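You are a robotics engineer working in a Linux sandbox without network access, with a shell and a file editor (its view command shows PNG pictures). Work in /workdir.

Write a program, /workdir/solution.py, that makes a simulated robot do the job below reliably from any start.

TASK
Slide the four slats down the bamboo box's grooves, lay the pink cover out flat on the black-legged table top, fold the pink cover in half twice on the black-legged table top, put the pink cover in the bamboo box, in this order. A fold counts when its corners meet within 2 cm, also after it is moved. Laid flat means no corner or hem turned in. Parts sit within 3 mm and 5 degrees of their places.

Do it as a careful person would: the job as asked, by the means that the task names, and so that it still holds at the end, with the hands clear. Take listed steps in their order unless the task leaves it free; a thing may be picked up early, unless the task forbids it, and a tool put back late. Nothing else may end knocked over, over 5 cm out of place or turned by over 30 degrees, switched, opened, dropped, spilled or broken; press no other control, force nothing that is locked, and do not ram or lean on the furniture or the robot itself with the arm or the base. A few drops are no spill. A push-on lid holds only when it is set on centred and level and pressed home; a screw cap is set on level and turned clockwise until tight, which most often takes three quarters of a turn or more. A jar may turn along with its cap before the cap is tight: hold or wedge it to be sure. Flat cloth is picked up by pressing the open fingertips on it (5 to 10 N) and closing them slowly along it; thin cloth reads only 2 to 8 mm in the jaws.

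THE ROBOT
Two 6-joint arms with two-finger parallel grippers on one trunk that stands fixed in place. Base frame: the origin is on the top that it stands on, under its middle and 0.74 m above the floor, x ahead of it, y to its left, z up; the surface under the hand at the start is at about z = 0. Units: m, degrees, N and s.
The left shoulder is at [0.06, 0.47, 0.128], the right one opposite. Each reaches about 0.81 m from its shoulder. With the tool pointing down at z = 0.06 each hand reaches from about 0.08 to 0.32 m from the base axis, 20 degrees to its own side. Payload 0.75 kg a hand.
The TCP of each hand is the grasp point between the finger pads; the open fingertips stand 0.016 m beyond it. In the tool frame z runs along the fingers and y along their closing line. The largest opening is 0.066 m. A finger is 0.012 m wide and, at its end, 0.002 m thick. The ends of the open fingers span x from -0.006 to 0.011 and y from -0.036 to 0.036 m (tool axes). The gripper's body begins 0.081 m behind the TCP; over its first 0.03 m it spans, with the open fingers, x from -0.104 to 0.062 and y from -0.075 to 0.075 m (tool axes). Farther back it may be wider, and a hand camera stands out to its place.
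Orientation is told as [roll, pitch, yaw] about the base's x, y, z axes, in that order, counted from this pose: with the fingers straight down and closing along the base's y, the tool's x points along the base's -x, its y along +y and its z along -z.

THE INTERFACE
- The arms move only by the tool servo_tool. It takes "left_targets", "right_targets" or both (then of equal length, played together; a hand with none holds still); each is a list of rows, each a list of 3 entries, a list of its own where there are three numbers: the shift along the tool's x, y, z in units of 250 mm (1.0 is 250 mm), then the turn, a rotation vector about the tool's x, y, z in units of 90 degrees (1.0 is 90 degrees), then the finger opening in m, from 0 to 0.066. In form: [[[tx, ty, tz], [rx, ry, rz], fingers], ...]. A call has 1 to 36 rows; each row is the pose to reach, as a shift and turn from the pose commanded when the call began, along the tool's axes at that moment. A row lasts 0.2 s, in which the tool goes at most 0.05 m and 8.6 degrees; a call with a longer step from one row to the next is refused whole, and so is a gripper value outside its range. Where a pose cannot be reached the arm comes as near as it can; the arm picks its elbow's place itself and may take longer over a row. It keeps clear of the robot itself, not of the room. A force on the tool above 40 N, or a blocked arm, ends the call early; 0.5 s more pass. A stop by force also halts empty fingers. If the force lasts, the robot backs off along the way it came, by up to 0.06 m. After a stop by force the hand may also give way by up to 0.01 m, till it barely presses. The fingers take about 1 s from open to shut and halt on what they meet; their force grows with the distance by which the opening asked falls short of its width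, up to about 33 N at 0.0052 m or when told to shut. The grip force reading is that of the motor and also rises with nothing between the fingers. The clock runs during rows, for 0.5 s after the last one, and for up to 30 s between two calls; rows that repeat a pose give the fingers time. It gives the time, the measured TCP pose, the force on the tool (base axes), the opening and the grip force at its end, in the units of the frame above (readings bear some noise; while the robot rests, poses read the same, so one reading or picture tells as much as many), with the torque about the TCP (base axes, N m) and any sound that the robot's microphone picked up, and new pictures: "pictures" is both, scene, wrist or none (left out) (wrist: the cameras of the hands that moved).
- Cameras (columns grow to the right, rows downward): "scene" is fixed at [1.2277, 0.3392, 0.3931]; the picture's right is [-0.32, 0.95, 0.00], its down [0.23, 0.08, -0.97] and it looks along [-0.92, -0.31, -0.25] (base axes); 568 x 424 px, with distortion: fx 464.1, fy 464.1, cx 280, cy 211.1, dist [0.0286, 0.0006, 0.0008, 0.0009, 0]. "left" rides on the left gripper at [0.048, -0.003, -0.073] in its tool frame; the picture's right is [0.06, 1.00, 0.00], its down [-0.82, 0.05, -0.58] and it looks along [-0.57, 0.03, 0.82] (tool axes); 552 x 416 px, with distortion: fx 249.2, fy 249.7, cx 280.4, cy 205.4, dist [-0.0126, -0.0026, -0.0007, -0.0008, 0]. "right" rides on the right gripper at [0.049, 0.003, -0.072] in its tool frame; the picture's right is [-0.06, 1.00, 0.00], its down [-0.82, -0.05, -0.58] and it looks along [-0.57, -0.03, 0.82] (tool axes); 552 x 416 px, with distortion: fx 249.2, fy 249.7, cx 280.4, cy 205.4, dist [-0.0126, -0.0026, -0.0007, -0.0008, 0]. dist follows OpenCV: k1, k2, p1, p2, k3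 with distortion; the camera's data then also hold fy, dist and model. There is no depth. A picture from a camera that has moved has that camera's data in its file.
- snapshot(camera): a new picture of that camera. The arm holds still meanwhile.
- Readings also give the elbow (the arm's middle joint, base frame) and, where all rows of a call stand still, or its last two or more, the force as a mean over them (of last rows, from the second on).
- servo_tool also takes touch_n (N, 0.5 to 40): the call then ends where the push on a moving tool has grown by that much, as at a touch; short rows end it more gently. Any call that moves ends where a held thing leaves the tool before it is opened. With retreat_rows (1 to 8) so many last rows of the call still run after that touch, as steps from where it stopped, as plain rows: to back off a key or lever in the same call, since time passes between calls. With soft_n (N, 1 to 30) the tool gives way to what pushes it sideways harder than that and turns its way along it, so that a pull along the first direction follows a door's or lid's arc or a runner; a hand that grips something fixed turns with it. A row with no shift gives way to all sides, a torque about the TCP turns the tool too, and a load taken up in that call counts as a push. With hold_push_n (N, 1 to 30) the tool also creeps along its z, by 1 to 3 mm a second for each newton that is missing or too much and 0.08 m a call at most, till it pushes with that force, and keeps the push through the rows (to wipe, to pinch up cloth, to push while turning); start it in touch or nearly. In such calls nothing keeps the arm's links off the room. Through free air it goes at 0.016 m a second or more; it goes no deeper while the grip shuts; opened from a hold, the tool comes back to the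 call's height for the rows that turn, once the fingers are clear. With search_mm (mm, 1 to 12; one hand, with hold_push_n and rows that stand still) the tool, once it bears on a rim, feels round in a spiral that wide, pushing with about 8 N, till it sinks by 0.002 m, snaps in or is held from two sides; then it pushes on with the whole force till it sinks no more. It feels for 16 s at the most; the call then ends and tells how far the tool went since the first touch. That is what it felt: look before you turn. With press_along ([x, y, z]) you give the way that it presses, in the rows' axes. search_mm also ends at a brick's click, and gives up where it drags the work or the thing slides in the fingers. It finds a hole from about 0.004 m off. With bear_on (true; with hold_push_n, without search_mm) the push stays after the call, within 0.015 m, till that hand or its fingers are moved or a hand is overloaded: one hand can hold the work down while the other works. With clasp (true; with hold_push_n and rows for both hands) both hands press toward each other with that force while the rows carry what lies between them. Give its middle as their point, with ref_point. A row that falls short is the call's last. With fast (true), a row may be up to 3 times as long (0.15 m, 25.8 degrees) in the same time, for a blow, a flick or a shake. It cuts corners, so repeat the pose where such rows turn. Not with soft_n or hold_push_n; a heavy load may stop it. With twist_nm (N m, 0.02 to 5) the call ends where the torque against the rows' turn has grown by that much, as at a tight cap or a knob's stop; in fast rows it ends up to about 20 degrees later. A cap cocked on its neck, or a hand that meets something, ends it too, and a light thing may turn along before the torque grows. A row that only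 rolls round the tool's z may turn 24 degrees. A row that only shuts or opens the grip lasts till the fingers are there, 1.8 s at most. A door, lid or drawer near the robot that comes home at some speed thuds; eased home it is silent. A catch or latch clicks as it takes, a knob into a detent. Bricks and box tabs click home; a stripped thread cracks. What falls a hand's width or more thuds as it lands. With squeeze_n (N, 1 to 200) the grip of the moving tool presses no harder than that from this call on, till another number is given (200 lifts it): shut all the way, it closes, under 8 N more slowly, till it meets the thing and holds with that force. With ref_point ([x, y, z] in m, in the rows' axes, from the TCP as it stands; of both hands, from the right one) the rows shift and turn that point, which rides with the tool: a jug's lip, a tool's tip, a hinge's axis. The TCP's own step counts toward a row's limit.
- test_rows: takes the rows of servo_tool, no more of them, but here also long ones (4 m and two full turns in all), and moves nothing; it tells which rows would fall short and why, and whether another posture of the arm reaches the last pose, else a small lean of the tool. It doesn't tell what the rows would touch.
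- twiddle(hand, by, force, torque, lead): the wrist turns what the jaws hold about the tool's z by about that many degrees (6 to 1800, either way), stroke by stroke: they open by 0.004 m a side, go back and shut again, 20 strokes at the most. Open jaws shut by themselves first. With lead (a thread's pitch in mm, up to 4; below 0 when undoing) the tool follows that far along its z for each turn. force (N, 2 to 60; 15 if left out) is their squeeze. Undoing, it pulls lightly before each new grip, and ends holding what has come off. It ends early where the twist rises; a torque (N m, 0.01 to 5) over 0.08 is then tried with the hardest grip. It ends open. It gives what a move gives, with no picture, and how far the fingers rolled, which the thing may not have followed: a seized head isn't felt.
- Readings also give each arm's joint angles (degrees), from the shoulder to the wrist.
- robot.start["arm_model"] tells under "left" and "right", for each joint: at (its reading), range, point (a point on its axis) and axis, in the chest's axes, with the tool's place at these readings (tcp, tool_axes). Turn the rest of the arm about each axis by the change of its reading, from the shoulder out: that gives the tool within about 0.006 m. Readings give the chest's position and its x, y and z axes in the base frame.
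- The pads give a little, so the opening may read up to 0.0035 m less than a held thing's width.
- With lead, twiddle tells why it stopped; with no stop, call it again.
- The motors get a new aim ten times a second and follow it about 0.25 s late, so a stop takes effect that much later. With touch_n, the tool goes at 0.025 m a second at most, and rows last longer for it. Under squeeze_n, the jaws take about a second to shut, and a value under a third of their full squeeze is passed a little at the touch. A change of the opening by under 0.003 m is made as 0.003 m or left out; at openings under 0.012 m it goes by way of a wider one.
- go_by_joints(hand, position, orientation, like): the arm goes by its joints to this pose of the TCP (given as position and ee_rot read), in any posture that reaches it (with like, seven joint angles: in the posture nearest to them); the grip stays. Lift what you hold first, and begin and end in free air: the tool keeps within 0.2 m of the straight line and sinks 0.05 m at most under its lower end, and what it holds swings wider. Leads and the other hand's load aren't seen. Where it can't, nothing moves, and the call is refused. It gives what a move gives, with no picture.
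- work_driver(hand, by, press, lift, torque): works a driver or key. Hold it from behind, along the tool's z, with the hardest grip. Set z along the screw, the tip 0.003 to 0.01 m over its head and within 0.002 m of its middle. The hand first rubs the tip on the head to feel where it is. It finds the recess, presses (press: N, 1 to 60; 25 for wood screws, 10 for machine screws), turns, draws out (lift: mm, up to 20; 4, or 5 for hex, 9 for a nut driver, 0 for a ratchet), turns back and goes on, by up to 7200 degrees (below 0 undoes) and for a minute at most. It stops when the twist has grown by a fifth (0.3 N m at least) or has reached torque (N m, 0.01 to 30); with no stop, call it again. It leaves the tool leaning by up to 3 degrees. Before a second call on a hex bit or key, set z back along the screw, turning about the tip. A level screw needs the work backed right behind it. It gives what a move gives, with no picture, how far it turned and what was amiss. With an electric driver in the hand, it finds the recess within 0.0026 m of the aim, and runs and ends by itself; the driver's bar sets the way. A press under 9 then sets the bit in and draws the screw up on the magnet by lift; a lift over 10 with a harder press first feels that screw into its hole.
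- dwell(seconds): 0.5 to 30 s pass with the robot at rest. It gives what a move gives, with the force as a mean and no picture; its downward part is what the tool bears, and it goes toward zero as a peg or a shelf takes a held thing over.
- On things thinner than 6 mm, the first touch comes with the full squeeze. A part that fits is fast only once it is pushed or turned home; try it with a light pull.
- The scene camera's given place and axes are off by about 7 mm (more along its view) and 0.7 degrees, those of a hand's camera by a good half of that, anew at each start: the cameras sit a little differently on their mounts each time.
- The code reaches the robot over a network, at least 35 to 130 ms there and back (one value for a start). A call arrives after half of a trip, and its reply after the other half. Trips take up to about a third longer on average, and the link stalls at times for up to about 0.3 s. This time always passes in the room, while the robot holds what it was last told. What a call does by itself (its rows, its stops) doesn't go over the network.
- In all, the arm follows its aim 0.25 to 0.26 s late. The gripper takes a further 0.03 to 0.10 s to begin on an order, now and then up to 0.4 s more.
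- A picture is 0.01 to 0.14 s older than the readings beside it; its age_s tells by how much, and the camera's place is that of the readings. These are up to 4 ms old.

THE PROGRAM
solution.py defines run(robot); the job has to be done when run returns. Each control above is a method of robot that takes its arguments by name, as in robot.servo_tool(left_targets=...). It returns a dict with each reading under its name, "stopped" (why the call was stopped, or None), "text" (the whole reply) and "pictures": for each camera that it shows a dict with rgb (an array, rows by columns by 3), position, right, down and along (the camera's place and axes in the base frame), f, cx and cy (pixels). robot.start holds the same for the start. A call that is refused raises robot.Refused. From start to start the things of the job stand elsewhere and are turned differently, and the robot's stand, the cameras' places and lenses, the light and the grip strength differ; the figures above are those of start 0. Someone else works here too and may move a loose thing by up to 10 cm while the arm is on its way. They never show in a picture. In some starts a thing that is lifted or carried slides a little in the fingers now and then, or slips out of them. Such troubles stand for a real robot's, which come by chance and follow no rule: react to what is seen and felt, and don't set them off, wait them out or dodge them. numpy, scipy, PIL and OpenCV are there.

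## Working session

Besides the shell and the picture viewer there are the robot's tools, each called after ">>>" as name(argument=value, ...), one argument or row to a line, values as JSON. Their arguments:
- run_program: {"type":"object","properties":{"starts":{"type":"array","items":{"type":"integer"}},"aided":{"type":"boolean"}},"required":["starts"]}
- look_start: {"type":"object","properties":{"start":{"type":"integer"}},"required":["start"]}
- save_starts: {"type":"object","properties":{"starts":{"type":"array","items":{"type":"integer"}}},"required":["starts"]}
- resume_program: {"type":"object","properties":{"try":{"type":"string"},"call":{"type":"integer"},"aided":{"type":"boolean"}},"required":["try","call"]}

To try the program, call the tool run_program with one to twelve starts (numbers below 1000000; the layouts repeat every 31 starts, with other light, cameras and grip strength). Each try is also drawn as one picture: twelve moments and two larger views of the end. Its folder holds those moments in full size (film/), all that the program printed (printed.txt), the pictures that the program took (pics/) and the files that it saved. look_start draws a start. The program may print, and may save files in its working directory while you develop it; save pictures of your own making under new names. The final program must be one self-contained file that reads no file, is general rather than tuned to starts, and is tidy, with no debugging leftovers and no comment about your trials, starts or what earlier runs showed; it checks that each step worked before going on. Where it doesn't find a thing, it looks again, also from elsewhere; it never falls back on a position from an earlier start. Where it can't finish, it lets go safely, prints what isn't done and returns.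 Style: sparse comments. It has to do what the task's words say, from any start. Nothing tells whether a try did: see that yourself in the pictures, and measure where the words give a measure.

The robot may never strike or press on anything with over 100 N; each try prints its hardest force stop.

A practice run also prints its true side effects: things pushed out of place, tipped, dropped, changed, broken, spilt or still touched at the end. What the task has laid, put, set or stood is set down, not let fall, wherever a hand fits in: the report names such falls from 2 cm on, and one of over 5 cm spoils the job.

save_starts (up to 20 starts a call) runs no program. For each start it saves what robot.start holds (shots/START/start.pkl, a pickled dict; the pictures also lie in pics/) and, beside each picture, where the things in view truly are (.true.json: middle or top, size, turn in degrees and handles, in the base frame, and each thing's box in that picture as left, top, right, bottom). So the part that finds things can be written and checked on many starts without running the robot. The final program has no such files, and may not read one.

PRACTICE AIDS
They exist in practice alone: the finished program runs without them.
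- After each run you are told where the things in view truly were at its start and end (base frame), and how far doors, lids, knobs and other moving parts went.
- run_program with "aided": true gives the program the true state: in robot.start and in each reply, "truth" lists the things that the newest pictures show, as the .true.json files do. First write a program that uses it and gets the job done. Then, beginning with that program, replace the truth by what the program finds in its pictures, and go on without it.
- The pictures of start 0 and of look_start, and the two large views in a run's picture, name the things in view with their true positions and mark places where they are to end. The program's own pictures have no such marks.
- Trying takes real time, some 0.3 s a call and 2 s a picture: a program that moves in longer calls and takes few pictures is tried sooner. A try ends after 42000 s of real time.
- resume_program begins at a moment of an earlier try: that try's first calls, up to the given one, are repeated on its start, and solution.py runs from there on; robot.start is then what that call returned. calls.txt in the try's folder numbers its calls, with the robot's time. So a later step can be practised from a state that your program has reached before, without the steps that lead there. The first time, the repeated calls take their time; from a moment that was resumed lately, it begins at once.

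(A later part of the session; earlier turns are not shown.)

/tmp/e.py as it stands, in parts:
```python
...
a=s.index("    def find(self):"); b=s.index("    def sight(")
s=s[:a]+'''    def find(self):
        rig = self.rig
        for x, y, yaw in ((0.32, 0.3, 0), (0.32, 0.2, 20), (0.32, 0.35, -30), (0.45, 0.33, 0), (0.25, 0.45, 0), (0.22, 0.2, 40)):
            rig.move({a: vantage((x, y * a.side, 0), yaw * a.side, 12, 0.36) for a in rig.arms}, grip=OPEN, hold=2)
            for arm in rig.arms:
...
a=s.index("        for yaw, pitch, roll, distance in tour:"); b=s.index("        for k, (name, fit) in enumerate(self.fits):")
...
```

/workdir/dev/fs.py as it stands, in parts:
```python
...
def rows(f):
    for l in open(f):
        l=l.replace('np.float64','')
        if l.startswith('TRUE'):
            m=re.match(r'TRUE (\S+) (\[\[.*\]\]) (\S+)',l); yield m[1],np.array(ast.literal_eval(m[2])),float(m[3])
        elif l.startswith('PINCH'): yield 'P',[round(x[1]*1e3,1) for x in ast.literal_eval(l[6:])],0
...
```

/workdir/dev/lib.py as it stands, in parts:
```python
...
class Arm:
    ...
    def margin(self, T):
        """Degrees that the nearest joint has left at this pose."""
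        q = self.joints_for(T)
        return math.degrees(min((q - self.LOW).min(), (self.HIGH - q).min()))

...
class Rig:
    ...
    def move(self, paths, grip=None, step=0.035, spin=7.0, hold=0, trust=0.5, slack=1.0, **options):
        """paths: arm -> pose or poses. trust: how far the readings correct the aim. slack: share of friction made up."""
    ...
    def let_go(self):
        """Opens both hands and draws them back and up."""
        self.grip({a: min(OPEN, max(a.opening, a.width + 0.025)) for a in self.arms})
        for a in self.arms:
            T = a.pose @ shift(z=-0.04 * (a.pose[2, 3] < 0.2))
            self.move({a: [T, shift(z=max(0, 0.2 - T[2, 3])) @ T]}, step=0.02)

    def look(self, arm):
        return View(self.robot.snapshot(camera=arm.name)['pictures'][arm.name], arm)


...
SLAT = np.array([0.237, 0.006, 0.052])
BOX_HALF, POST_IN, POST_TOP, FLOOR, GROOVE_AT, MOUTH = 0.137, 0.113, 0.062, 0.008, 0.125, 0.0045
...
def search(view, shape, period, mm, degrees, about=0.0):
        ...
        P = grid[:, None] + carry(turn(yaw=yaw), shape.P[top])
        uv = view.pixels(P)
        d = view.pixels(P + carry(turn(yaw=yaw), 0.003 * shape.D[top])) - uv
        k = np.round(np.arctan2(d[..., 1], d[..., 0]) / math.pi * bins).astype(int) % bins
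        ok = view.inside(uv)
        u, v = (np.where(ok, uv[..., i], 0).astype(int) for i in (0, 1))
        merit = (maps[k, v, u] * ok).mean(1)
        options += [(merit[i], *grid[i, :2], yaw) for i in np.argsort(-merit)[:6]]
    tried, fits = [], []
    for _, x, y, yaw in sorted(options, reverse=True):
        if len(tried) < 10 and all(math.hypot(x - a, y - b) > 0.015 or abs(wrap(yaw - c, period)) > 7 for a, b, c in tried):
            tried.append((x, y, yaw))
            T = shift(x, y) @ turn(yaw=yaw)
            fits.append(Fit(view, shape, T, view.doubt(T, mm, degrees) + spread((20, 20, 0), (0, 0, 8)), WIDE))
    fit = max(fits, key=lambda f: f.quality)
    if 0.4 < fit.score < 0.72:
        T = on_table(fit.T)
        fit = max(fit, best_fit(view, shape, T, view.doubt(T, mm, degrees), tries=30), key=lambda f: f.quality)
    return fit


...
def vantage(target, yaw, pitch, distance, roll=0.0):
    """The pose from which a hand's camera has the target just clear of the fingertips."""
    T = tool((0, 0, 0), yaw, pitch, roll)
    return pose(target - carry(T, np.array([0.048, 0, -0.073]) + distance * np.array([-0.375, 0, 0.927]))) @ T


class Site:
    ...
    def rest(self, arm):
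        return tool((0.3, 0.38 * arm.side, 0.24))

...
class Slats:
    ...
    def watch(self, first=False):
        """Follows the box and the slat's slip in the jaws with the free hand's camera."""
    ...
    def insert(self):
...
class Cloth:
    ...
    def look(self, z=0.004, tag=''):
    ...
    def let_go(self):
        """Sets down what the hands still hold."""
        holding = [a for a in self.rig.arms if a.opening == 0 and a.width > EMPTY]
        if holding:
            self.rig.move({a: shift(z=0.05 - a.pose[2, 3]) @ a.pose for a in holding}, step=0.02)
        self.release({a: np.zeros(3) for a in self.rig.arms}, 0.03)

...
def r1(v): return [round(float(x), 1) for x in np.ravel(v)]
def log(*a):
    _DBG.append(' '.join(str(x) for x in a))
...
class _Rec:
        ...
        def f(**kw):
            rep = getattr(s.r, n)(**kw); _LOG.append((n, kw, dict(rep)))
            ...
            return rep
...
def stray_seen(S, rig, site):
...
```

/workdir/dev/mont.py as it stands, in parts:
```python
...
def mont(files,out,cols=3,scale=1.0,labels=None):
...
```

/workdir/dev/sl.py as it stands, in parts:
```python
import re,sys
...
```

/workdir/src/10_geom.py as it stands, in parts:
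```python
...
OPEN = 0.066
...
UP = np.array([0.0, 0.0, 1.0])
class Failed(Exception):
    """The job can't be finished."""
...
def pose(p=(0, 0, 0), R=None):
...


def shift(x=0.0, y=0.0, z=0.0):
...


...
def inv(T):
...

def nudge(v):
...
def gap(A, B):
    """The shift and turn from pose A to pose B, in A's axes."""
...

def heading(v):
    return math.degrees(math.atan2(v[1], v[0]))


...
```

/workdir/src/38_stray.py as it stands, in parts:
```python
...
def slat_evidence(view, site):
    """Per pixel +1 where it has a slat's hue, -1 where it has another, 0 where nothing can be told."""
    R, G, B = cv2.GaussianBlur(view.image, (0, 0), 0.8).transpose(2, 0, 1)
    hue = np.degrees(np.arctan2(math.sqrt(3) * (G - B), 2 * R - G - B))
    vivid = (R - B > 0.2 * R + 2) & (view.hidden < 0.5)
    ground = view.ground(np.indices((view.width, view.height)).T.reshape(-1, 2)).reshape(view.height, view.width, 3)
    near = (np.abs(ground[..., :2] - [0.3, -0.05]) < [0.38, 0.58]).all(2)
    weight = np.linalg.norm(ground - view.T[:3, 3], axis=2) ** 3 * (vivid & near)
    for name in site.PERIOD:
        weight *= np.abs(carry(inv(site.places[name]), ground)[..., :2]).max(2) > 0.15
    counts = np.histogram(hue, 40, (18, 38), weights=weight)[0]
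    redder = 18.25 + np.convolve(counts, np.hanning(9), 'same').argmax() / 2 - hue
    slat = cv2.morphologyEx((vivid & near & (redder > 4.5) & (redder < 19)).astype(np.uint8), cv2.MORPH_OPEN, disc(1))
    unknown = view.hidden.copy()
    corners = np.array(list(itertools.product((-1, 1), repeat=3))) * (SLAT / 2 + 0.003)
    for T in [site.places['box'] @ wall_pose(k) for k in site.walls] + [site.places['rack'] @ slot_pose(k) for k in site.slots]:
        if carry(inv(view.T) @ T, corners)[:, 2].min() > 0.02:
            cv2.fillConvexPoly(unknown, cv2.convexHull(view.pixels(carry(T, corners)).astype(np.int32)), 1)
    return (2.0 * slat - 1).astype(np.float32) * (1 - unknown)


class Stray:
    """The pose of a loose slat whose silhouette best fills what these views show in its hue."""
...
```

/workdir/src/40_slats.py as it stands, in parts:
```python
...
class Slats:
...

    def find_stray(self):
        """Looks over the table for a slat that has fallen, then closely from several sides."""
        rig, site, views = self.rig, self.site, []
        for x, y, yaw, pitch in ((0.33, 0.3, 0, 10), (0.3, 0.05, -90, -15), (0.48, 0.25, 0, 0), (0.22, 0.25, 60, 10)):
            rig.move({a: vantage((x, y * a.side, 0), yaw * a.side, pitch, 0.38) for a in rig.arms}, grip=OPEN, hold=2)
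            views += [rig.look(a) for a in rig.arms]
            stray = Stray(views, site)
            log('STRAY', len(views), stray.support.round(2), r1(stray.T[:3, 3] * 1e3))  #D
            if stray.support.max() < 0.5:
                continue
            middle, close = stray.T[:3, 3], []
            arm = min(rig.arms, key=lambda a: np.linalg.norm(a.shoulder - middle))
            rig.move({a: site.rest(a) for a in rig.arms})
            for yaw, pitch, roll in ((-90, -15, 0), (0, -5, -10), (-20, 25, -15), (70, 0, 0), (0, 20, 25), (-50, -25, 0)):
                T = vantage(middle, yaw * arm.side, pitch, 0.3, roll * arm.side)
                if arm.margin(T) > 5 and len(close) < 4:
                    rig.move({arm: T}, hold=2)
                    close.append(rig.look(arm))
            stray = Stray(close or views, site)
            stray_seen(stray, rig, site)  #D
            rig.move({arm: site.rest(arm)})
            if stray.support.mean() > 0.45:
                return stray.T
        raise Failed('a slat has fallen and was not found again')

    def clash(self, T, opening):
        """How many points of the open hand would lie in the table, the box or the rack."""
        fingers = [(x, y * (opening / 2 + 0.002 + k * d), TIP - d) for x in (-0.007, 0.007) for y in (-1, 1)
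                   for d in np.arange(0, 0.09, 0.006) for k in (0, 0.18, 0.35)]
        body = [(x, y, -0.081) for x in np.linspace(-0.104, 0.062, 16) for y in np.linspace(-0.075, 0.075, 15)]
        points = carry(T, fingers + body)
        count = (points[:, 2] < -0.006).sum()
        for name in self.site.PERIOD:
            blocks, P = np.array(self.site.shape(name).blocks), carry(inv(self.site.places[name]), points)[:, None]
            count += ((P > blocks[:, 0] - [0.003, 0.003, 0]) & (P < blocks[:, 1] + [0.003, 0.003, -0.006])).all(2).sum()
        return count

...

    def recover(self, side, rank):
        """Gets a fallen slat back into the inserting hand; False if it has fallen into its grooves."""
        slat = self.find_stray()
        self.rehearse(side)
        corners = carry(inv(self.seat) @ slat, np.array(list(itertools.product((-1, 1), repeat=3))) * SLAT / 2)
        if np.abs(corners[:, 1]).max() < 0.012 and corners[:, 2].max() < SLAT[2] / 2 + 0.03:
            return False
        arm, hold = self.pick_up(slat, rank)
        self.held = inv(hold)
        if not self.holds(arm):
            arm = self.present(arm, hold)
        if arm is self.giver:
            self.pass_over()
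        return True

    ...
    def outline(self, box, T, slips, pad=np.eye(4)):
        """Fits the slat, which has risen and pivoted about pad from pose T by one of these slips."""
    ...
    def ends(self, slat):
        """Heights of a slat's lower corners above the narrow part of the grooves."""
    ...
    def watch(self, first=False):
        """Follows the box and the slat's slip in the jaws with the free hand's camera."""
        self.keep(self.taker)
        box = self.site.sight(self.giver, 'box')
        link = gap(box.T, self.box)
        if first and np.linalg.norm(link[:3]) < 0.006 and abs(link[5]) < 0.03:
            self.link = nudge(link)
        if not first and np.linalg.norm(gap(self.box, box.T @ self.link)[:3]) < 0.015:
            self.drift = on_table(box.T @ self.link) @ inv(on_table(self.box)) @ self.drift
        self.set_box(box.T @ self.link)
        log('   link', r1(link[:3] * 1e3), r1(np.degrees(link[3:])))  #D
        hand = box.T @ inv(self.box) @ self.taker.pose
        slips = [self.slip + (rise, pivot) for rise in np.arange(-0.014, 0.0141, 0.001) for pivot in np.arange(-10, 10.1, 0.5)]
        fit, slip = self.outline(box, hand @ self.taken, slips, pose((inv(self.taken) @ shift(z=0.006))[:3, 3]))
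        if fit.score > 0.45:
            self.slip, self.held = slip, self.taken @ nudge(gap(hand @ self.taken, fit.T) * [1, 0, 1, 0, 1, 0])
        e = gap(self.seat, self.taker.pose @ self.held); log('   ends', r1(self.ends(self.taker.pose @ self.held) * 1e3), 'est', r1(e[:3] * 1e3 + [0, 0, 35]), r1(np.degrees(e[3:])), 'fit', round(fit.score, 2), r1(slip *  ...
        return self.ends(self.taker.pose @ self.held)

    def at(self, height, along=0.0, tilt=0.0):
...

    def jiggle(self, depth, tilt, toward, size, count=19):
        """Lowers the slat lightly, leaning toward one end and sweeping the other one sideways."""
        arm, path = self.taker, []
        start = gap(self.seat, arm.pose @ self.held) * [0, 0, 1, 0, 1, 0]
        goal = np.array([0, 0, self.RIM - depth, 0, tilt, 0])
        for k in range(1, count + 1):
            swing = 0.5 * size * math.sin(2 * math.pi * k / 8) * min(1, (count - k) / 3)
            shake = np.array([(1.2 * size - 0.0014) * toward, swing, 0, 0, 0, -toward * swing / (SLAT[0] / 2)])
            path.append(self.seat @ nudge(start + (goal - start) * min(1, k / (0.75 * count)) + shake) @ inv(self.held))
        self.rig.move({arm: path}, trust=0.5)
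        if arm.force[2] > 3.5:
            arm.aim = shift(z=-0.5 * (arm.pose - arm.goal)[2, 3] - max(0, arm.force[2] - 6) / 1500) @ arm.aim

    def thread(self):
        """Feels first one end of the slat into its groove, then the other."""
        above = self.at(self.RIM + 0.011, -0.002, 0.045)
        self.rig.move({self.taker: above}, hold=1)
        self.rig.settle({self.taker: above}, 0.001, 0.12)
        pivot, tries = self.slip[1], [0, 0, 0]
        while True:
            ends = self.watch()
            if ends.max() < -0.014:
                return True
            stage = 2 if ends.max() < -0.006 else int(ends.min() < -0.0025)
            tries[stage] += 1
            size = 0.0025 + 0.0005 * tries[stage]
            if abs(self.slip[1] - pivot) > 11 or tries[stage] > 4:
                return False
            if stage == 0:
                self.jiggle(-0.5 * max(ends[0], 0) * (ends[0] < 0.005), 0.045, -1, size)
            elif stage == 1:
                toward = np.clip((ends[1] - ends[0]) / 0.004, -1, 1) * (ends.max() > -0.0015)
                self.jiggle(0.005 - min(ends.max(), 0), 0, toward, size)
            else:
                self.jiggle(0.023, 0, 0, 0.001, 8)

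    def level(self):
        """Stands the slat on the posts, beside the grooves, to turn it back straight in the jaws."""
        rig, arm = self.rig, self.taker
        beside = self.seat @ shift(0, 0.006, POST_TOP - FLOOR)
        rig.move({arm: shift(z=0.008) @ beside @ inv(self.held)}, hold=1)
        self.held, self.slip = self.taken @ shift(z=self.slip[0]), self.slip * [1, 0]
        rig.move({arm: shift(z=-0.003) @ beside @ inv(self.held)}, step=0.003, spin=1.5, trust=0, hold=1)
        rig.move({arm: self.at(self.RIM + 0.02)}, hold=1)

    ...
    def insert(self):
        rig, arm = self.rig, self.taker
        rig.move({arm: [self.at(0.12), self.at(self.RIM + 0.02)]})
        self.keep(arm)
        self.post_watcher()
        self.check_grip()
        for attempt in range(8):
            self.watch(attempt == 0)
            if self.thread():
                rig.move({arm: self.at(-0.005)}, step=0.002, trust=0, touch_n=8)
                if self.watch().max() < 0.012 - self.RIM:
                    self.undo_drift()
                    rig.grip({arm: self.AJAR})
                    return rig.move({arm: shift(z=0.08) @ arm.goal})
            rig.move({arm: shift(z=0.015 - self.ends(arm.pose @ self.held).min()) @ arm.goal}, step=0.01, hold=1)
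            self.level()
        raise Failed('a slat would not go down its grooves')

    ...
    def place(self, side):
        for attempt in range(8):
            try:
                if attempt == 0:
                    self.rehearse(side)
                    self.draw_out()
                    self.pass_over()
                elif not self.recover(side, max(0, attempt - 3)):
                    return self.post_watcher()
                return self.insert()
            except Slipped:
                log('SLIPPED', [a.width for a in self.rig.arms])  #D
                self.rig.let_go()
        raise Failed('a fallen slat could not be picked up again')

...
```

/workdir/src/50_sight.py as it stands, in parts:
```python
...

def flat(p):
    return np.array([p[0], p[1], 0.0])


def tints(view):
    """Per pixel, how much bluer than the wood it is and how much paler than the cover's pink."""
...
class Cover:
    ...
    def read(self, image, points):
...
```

```bash
cd /workdir && cat dev/mont.py; ls runs/045_start3/pics | tail -8; ls runs/045_start2/pics | tail -30 | grep png; python3 dev/sl.py 045_start4 | cut -c1-900
```

```text
import sys,cv2,numpy as np
def mont(files,out,cols=3,scale=1.0,labels=None):
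    ims=[]
    for i,f in enumerate(files):
        im=cv2.imread(f) if isinstance(f,str) else f.copy()
        im=cv2.resize(im,None,fx=scale,fy=scale,interpolation=cv2.INTER_AREA if scale<1 else cv2.INTER_CUBIC)
        l=labels[i] if labels else (f[-28:] if isinstance(f,str) else str(i))
        cv2.putText(im,l,(4,14),0,0.45,(0,0,0),3);cv2.putText(im,l,(4,14),0,0.45,(0,255,255),1)
        ims.append(im)
    h=max(i.shape[0] for i in ims);w=max(i.shape[1] for i in ims)
    rows=(len(ims)+cols-1)//cols
    M=np.zeros((rows*h,cols*w,3),np.uint8)
    for k,im in enumerate(ims):
        M[k//cols*h:k//cols*h+im.shape[0],k%cols*w:k%cols*w+im.shape[1]]=im
    cv2.imwrite(out,M)
if __name__=='__main__':
    mont(sys.argv[4:],sys.argv[1],int(sys.argv[2]),float(sys.argv[3]))
095_left.json
095_left.png
096_right.json
096_right.png
099_left.json
099_left.png
100_right.json
100_right.png
323_right.png
336_right.png
337_left.png
347_left.png
348_right.png
350_left.png
351_right.png
354_right.png
357_right.png
359_right.png
361_right.png
364_left.png
365_right.png
367_left.png
368_right.png

== 045_start4
P 0.89 12,12 1N s-3,0.5 (-1/1)| 5,18 -2N s-3,1 (-0/3)| -3,9 -0N s-3,1 (-0/3)| -8,1 -1N s-4,2.5 (0/3)| -8,1 0N s-4,3.5 (0/3)| -7,2 0N s-3,4.5 (-0/3)| -8,2 0N s-4,5.5 (1/3)| -2,32 -4N s-2,10 (1/8)| 6,16 -1N s-2,10 (0/2)| -7,3 2N s-2,10.5 (0/2)| -10,2 2N s-2,13 (0/3)| -10,3 3N s-1,15.5 (-0/3)| -11,3 6N s-1,18.5 (0/3)| -11,2 1N s-1,20.5 (0/3)| 20,17 -4N s8,10 (-4/18)| 5,17 -0N s7,10 (-4/22)| -5,6 2N s-15,10 (-3/22)| -4,-3 -3N s-15,-3 (-4/19)| -9,-8 -1N s-15,10 (-4/19)| -20,-19 13N s-5,10 (-3/14)| STOP "stopped in row 5 (right hand): the force on the tool changed by as much as was as -21,-19 6N s-5,10 (-3/14)| 19,19 -4N s-2,10 (-3/14)| 6,17 0N s-1,10 (-2/16)| -5,4 0N s1,10 (-3/16)| -4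,-4 0N s1,10 (-3/14)| -11,-11 -0N s-0,10 (-3/14)| -20,-20 11N s-6,10 (-3/14)| STOP "stopped in row 5 (right hand): the force on the tool changed by as much as was as -20,-20 2N s2,10 (-3/14)| 20,19 -4N s4,10 (-3/
```

```bash
cd /workdir && ls runs/045_start3/pics | grep png | tail -9; python3 dev/mont.py /tmp/a.png 4 0.6 $(ls runs/045_start3/pics/*right.png | tail -4) runs/045_start2/pics/{348_right,351_right,359_right,365_right}.png; grep -v '^  move\|^  snap' runs/045_start4/dbg.txt | sed -n '/^PICK/,$p' | head -14 | cut -c1-220
```

```text
077_left.png
088_left.png
089_right.png
092_left.png
093_right.png
095_left.png
096_right.png
099_left.png
100_right.png
PICK right 0.0049
TRUE picked [[281, 54, 40], [318, -106, 3], [369, -194, 3], [449, 79, 10]] 0.32 0.07 {}
own 0.64 67 [-0.0, 1.2, 0.0] [-0.    0.    0.03]
sight left box 0.79 994 0.79 [1.3, 0.2, 1.3] [-0.16 -0.07  0.04]
   link [-1.3, -0.2, -1.3] [0.3, 0.1, -0.0]
   ends [11.6, 11.7] est [2.9, 0.7, 97.7] [0.1, 0.0, -0.4] fit 0.86 [-3.0, 0.5] true [([0.304, -0.528, 0.097], -180.0, 1)] [[0.305, -0.4]]
sight left box 0.78 995 0.78 [0.2, -0.1, 1.1] [-0.15 -0.13  0.08]
   link [-1.6, -0.1, -1.2] [0.3, 0.1, -0.1]
   ends [4.7, 17.5] est [-2.1, 0.0, 97.1] [0.2, 3.1, -0.4] fit 0.82 [-3.0, 1.0] true [([0.309, -0.527, 0.097], -180.0, 3)] [[0.305, -0.4]]
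sight left box 0.79 992 0.79 [-0.0, 0.1, 1.2] [-0.16 -0.16 -0.07]
   link [-1.3, -0.3, -1.5] [0.3, 0.1, 0.0]
   ends [-2.8, 9.2] est [-3.6, -0.5, 89.1] [0.1, 2.9, 0.1] fit 0.79 [-3.0, 1.0] true [([0.31, -0.527, 0.089], -180.0, 3)] [[0.305, -0.4]]
sight left box 0.77 982 0.77 [-1.5, -0.2, 1.1] [-0.13 -0.14 -0.41]
   link [0.1, 0.0, -1.2] [0.3, 0.1, 0.4]
```

View /tmp/a.png

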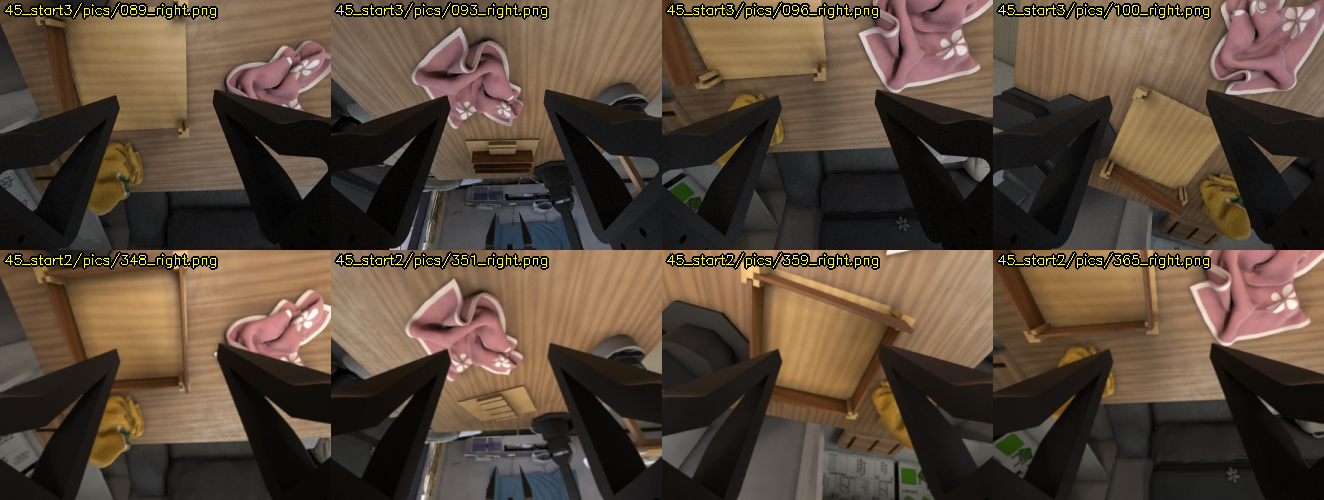

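```bash
cd /workdir && python3 - <<'E'
import glob,cv2,sys
sys.path.insert(0,'dev'); from mont import mont
fs=sorted(glob.glob('runs/045_start4/d_*watch.png'))
print(len(fs))
ims=[cv2.imread(f)[20:200,150:430] for f in fs[:16]]
mont(ims,'/tmp/a.png',4,1.2)
E
grep -v '^  snap\|^sight\|^   link' runs/045_start4/dbg.txt | sed -n '/^PICK/,$p' | sed 's/np.float64//g; s/, /,/g' | sed -n '8,34p' | cut -c1-170
```

```text
56
  move 143.3 2 None ('r',[322.9,-527.1,103.6],[-2.8,-0.3,-1.4],[0.0,0.5,-0.1],0.0049,[4.4,0.1,0.1])
  move 144.3 2 None ('r',[324.7,-526.3,104.3],[-1.0,0.5,-0.7],[-0.4,-0.1,-0.1],0.0049,[-1.6,0.8,-2.3])
  move 145.3 2 None ('r',[325.7,-527.1,105.2],[0.0,-0.3,0.2],[0.1,-0.1,0.4],0.0049,[-1.8,0.1,-2.5])
   ends [4.7,17.5] est [-2.1,0.0,97.1] [0.2,3.1,-0.4] fit 0.82 [-3.0,1.0] true [([0.309,-0.527,0.097],-180.0,3)] [[0.305,-0.4]]
  move 150.5 19 None ('r',[326.7,-526.2,97.3],[0.8,0.7,1.0],[0.2,-0.3,0.0],0.0049,[0.3,0.5,-0.3])
   ends [-2.8,9.2] est [-3.6,-0.5,89.1] [0.1,2.9,0.1] fit 0.79 [-3.0,1.0] true [([0.31,-0.527,0.089],-180.0,3)] [[0.305,-0.4]]
  move 155.7 19 None ('r',[324.7,-526.3,91.2],[3.2,0.5,2.9],[0.3,-0.6,-0.3],0.0049,[-1.3,0.0,-1.2])
   ends [-7.8,1.0] est [-3.1,-0.6,82.6] [0.2,2.1,0.8] fit 0.91 [-4.0,2.5] true [([0.308,-0.527,0.083],-179.0,3)] [[0.303,-0.4]]
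  move 160.8 19 None ('r',[324.4,-527.3,91.2],[5.3,-0.2,2.3],[-0.3,-1.1,-0.3],0.0049,[7.5,-0.1,0.4])
   ends [-7.6,1.1] est [-3.1,-0.0,82.7] [-0.3,2.1,0.3] fit 0.92 [-4.0,3.5] true [([0.308,-0.527,0.083],-179.0,3)] [[0.303,-0.4]]
  move 165.9 19 None ('r',[324.3,-526.3,91.2],[6.0,1.0,2.4],[0.2,-1.3,-0.3],0.0051,[12.1,-1.0,0.1])
   ends [-7.3,2.0] est [-3.1,-1.1,83.4] [0.1,2.2,0.4] fit 0.9 [-3.0,4.5] true [([0.307,-0.526,0.083],-179.0,3)] [[0.303,-0.401]]
  move 171.1 19 None ('r',[323.9,-526.8,91.6],[6.4,0.6,3.5],[0.0,-1.6,-0.2],0.0049,[17.8,-0.1,0.5])
   ends [-8.2,2.4] est [-3.0,-0.8,83.1] [-0.0,2.6,0.4] fit 0.89 [-4.0,5.5] true [([0.307,-0.527,0.084],-179.0,3)] [[0.303,-0.401]]
  move 173.4 4 None ('r',[317.8,-527.4,111.8],[0.3,0.1,0.6],[0.0,-0.5,-0.0],0.0049,[12.7,0.2,-0.6])
  move 174.3 2 None ('r',[320.2,-531.0,104.2],[-1.0,2.7,-0.4],[-0.3,0.4,0.3],0.0049,[10.2,1.9,3.5])
  move 175.9 5 None ('r',[320.8,-533.6,93.1],[-2.0,0.1,-0.8],[-0.1,0.4,0.6],0.0051,[13.7,2.0,2.1])
  move 176.9 2 None ('r',[318.6,-528.3,109.7],[-4.3,-0.5,-4.3],[-0.2,1.6,0.1],0.0049,[1.3,-0.1,-3.5])
   ends [-2.0,32.3] est [4.0,0.2,100.9] [-0.2,8.3,-0.3] fit 0.87 [-2.0,10.0] true [([0.304,-0.528,0.102],180.0,8)] [[0.304,-0.401]]
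  move 178.9 3 None ('r',[319.7,-528.9,101.0],[-5.9,-0.9,-2.7],[0.3,1.4,0.4],0.0049,[-3.5,0.7,-2.5])
  move 179.8 2 None ('r',[325.7,-528.2,103.2],[0.2,-0.2,-0.6],[0.0,0.2,-0.2],0.0049,[-1.5,0.8,-1.4])
   ends [5.5,15.6] est [-2.1,0.4,96.5] [-0.1,2.5,0.1] fit 0.78 [-2.0,10.0] true [([0.311,-0.528,0.097],-180.0,2)] [[0.304,-0.401]]
  move 185.1 19 None ('r',[324.1,-528.7,90.4],[-1.6,-0.9,-2.3],[-0.2,0.5,0.2],0.0049,[0.4,-0.4,2.1])
   ends [-7.3,3.1] est [-0.8,0.9,83.9] [-0.1,2.5,-0.2] fit 0.78 [-2.0,10.5] true [([0.309,-0.529,0.084],180.0,2)] [[0.304,-0.401]]
  move 190.2 19 None ('r',[323.2,-527.9,88.7],[1.7,-0.2,2.1],[0.1,-0.4,-0.1],0.0049,[0.3,-0.7,1.8])
   ends [-10.0,2.2] est [0.3,0.0,82.0] [0.1,2.9,0.2] fit 0.83 [-2.0,13.0] true [([0.308,-0.528,0.082],-180.0,3)] [[0.304,-0.401]]
  move 195.5 19 None ('r',[323.2,-527.6,88.2],[2.1,0.2,1.6],[-0.1,-0.6,-0.1],0.0049,[5.2,-1.2,3.2])
```

View /tmp/a.png

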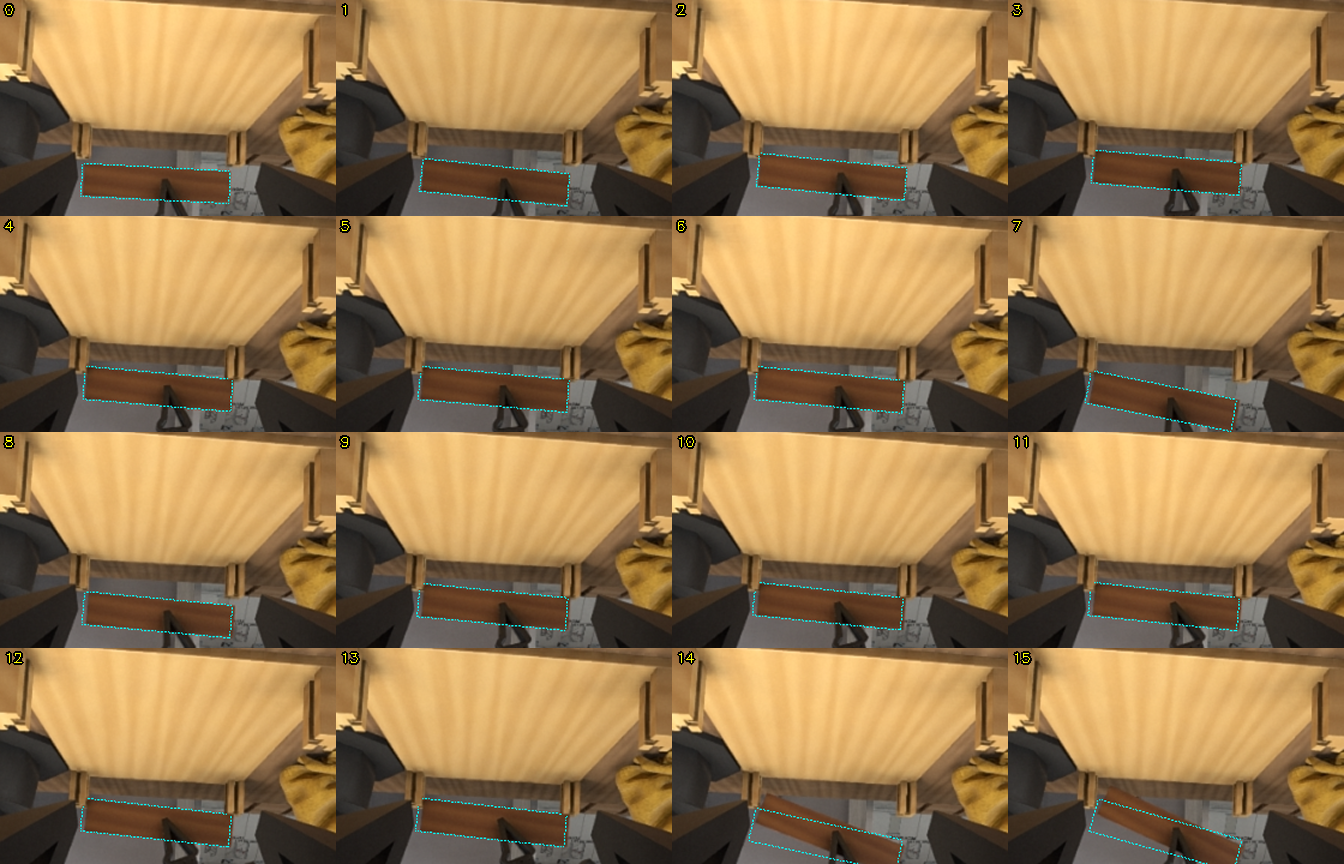

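```bash
cd /workdir && cp -r src old/src_ctx7 && cat dev/ed.py && python3 - <<'E'
def sub(p, a, b):
    s=open(p).read(); assert s.count(a)==1, (p, a, s.count(a)); open(p,'w').write(s.replace(a,b))
p='src/38_stray.py'
sub(p,"""    ground = view.ground(np.indices((view.width, view.height)).T.reshape(-1, 2)).reshape(view.height, view.width, 3)
    near = (np.abs(ground[..., :2] - [0.3, -0.05]) < [0.38, 0.58]).all(2)
    weight = np.linalg.norm(ground - view.T[:3, 3], axis=2) ** 3 * (vivid & near)
""","""    uv = np.indices((view.width, view.height)).T.reshape(-1, 2)
    ground, above = (view.ground(uv, z).reshape(view.height, view.width, 3) for z in (0, 0.07))
    near, around = ((np.abs(p[..., :2] - [0.3, -0.05]) < [0.38, 0.58]).all(2) for p in (ground, above))
    weight = np.linalg.norm(ground - view.T[:3, 3], axis=2) ** 3 * (vivid & near)
""")
sub(p,"(vivid & near & (redder > 4.5)","(vivid & (redder > 4.5)")
sub(p,"unknown = view.hidden.copy()","unknown = np.maximum(view.hidden, ~around)")
p='src/40_slats.py'
s=open(p).read()
a=s.index("    def find_stray(self):"); b=s.index("    def clash(")
s=s[:a]+'''    def inspect(self, spot):
        """Looks closely from several sides for a fallen slat near this spot; gives its pose or None."""
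        rig, site, views = self.rig, self.site, []
        arm = min(rig.arms, key=lambda a: np.linalg.norm(a.shoulder - spot))
        rig.move({a: site.rest(a) for a in rig.arms}, grip=OPEN)
        for yaw, pitch, roll in ((-90, -15, 0), (0, -5, -10), (-20, 25, -15), (70, 0, 0), (0, 20, 25), (-50, -25, 0)):
            T = vantage(flat(spot) + 0.03 * UP, yaw * arm.side, pitch, 0.3, roll * arm.side)
            if arm.margin(T) > 5 and len(views) < 4:
                rig.move({arm: T}, hold=2)
                views.append(rig.look(arm))
        rig.move({arm: site.rest(arm)})
        if len(views) > 1:
            stray = Stray(views, site)
            stray_seen(stray, rig, site)  #D
            if np.sort(stray.support)[-2] > 0.45 and stray.support.mean() > 0.3:
                return stray.T

    def find_stray(self, spot):
        """Looks for a slat where it fell, then all over the table."""
        rig, views = self.rig, []
        slat = self.inspect(spot)
        for x, y, yaw, pitch in ((0.33, 0.3, 0, 10), (0.3, 0.05, -90, -15), (0.48, 0.25, 0, 0), (0.3, 0.48, 0, 10), (0.22, 0.25, 60, 10)):
            if slat is None:
                rig.move({a: vantage((x, y * a.side, 0), yaw * a.side, pitch, 0.38) for a in rig.arms}, hold=2)
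                views += [rig.look(a) for a in rig.arms]
                stray = Stray(views, self.site)
                log('STRAY', len(views), stray.support.round(2), r1(stray.T[:3, 3] * 1e3))  #D
                if stray.support.max() > 0.5:
                    spot = stray.T[:3, 3]
                    slat = self.inspect(spot)
        if slat is None:
            raise Failed('a slat has fallen and was not found again')
        closer = self.inspect(slat[:3, 3]) if np.linalg.norm(flat(slat[:3, 3] - spot)) > 0.07 else None
        return slat if closer is None else closer

'''+s[b:]
open(p,'w').write(s)
sub(p,"""    def recover(self, side, rank):
        \"\"\"Gets a fallen slat back into the inserting hand; False if it has fallen into its grooves.\"\"\"
        slat = self.find_stray()
""","""    def recover(self, side, spot, rank):
        \"\"\"Gets a fallen slat back into the inserting hand; False if it has fallen into its grooves.\"\"\"
        slat = self.find_stray(spot)
""")
sub(p,"""        for attempt in range(8):
            try:""","""        spot = None
        for attempt in range(8):
            try:""")
sub(p,"self.recover(side, max(0, attempt - 3))","self.recover(side, spot, max(0, attempt - 3))")
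sub(p,"""                self.rig.let_go()
""","""                spot = min((self.giver, self.taker), key=lambda a: a.opening).pose[:3, 3]
                self.rig.let_go()
""")
sub(p,"""    def jiggle(self, depth, tilt, toward, size, count=19):
        \"\"\"Lowers the slat lightly, leaning toward one end and sweeping the other one sideways.\"\"\"
""","""    def jiggle(self, depth, tilt, along, still, size, count=19):
        \"\"\"Lowers the slat lightly, sweeping it sideways about one end (still = 1 or -1) or as a whole (0).\"\"\"
""")
sub(p,"shake = np.array([(1.2 * size - 0.0014) * toward, swing, 0, 0, 0, -toward * swing / (SLAT[0] / 2)])","shake = np.array([along, swing, 0, 0, 0, -still * swing / (SLAT[0] / 2)])")
sub(p,"self.at(self.RIM + 0.011, -0.002, 0.045)","self.at(self.RIM + 0.011, -0.001, 0.045)")
sub(p,"(ends[0] < 0.005), 0.045, -1, size)","(ends[0] < 0.005), 0.045, -0.0006 - 0.0005 * tries[0], -1, size)")
sub(p,"""                self.jiggle(0.005 - min(ends.max(), 0), 0, toward, size)
""","""                butts = tries[1] > 1 and toward * gap(self.seat, self.taker.pose @ self.held)[0] < -0.0015
                self.jiggle(0.005 - min(ends.max(), 0), 0, (1.2 * size - 0.0014) * toward, toward * (not butts), size * (1 + 0.5 * butts))
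""")
sub(p,"self.jiggle(0.023, 0, 0, 0.001, 8)","self.jiggle(0.023, 0, 0, 0, 0.001, 8)")
sub(p,"""        beside = self.seat @ shift(0, 0.006, POST_TOP - FLOOR)
        rig.move({arm: shift(z=0.008) @ beside @ inv(self.held)}, hold=1)
        self.held, self.slip = self.taken @ shift(z=self.slip[0]), self.slip * [1, 0]
        rig.move({arm: shift(z=-0.003) @ beside @ inv(self.held)}, step=0.003, spin=1.5, trust=0, hold=1)
""","""        beside = self.seat @ shift(np.clip(0.0012 * self.slip[1], -0.014, 0.014), 0.007, POST_TOP - FLOOR)
        rig.move({arm: shift(z=0.008) @ beside @ inv(self.held)}, hold=1)
        self.held, self.slip = self.taken @ shift(z=self.slip[0]), self.slip * [1, 0]
        rig.move({arm: shift(z=-0.001) @ beside @ inv(self.held)}, step=0.003, spin=1.5, trust=0, hold=1)
""")
sub(p,"""        slips = [self.slip + (rise, pivot) for rise in np.arange(-0.014, 0.0141, 0.001) for pivot in np.arange(-10, 10.1, 0.5)]
        fit, slip = self.outline(box, hand @ self.taken, slips, pose((inv(self.taken) @ shift(z=0.006))[:3, 3]))
        if fit.score > 0.45:
            self.slip, self.held = slip, self.taken @ nudge(gap(hand @ self.taken, fit.T) * [1, 0, 1, 0, 1, 0])
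""","""        fits = []
        for reach in (10, 35):
            slips = [self.slip + (rise, pivot) for rise in np.arange(-0.014, 0.0141, 0.001) for pivot in np.arange(-reach, reach + 0.1, 0.5)]
            fits.append(self.outline(box, hand @ self.taken, slips, pose((inv(self.taken) @ shift(z=0.006))[:3, 3])))
            if fits[0][0].score > 0.6 and abs(fits[0][1][1] - self.slip[1]) < 9:
                break
        fit, slip = max(fits, key=lambda f: f[0].score)
        if fit.score > 0.45:
            self.slip, self.held = slip, self.taken @ nudge(gap(hand @ self.taken, fit.T) * [1, 0, 1, 0, 1, 0])
""")
# flat() is needed earlier now
sub('src/50_sight.py','''def flat(p):
    return np.array([p[0], p[1], 0.0])


''','')
sub('src/10_geom.py','''def heading(v):''','''def flat(p):
    return np.array([p[0], p[1], 0.0])


def heading(v):''')
E
dev/build.sh exp/h1.py
```

```text
def sub(p,*pairs):
    p='/workdir/src/'+p; s=open(p).read()
    for a,b in pairs:
        assert s.count(a)==1,(a,s.count(a))
        s=s.replace(a,b)
    open(p,'w').write(s)
```

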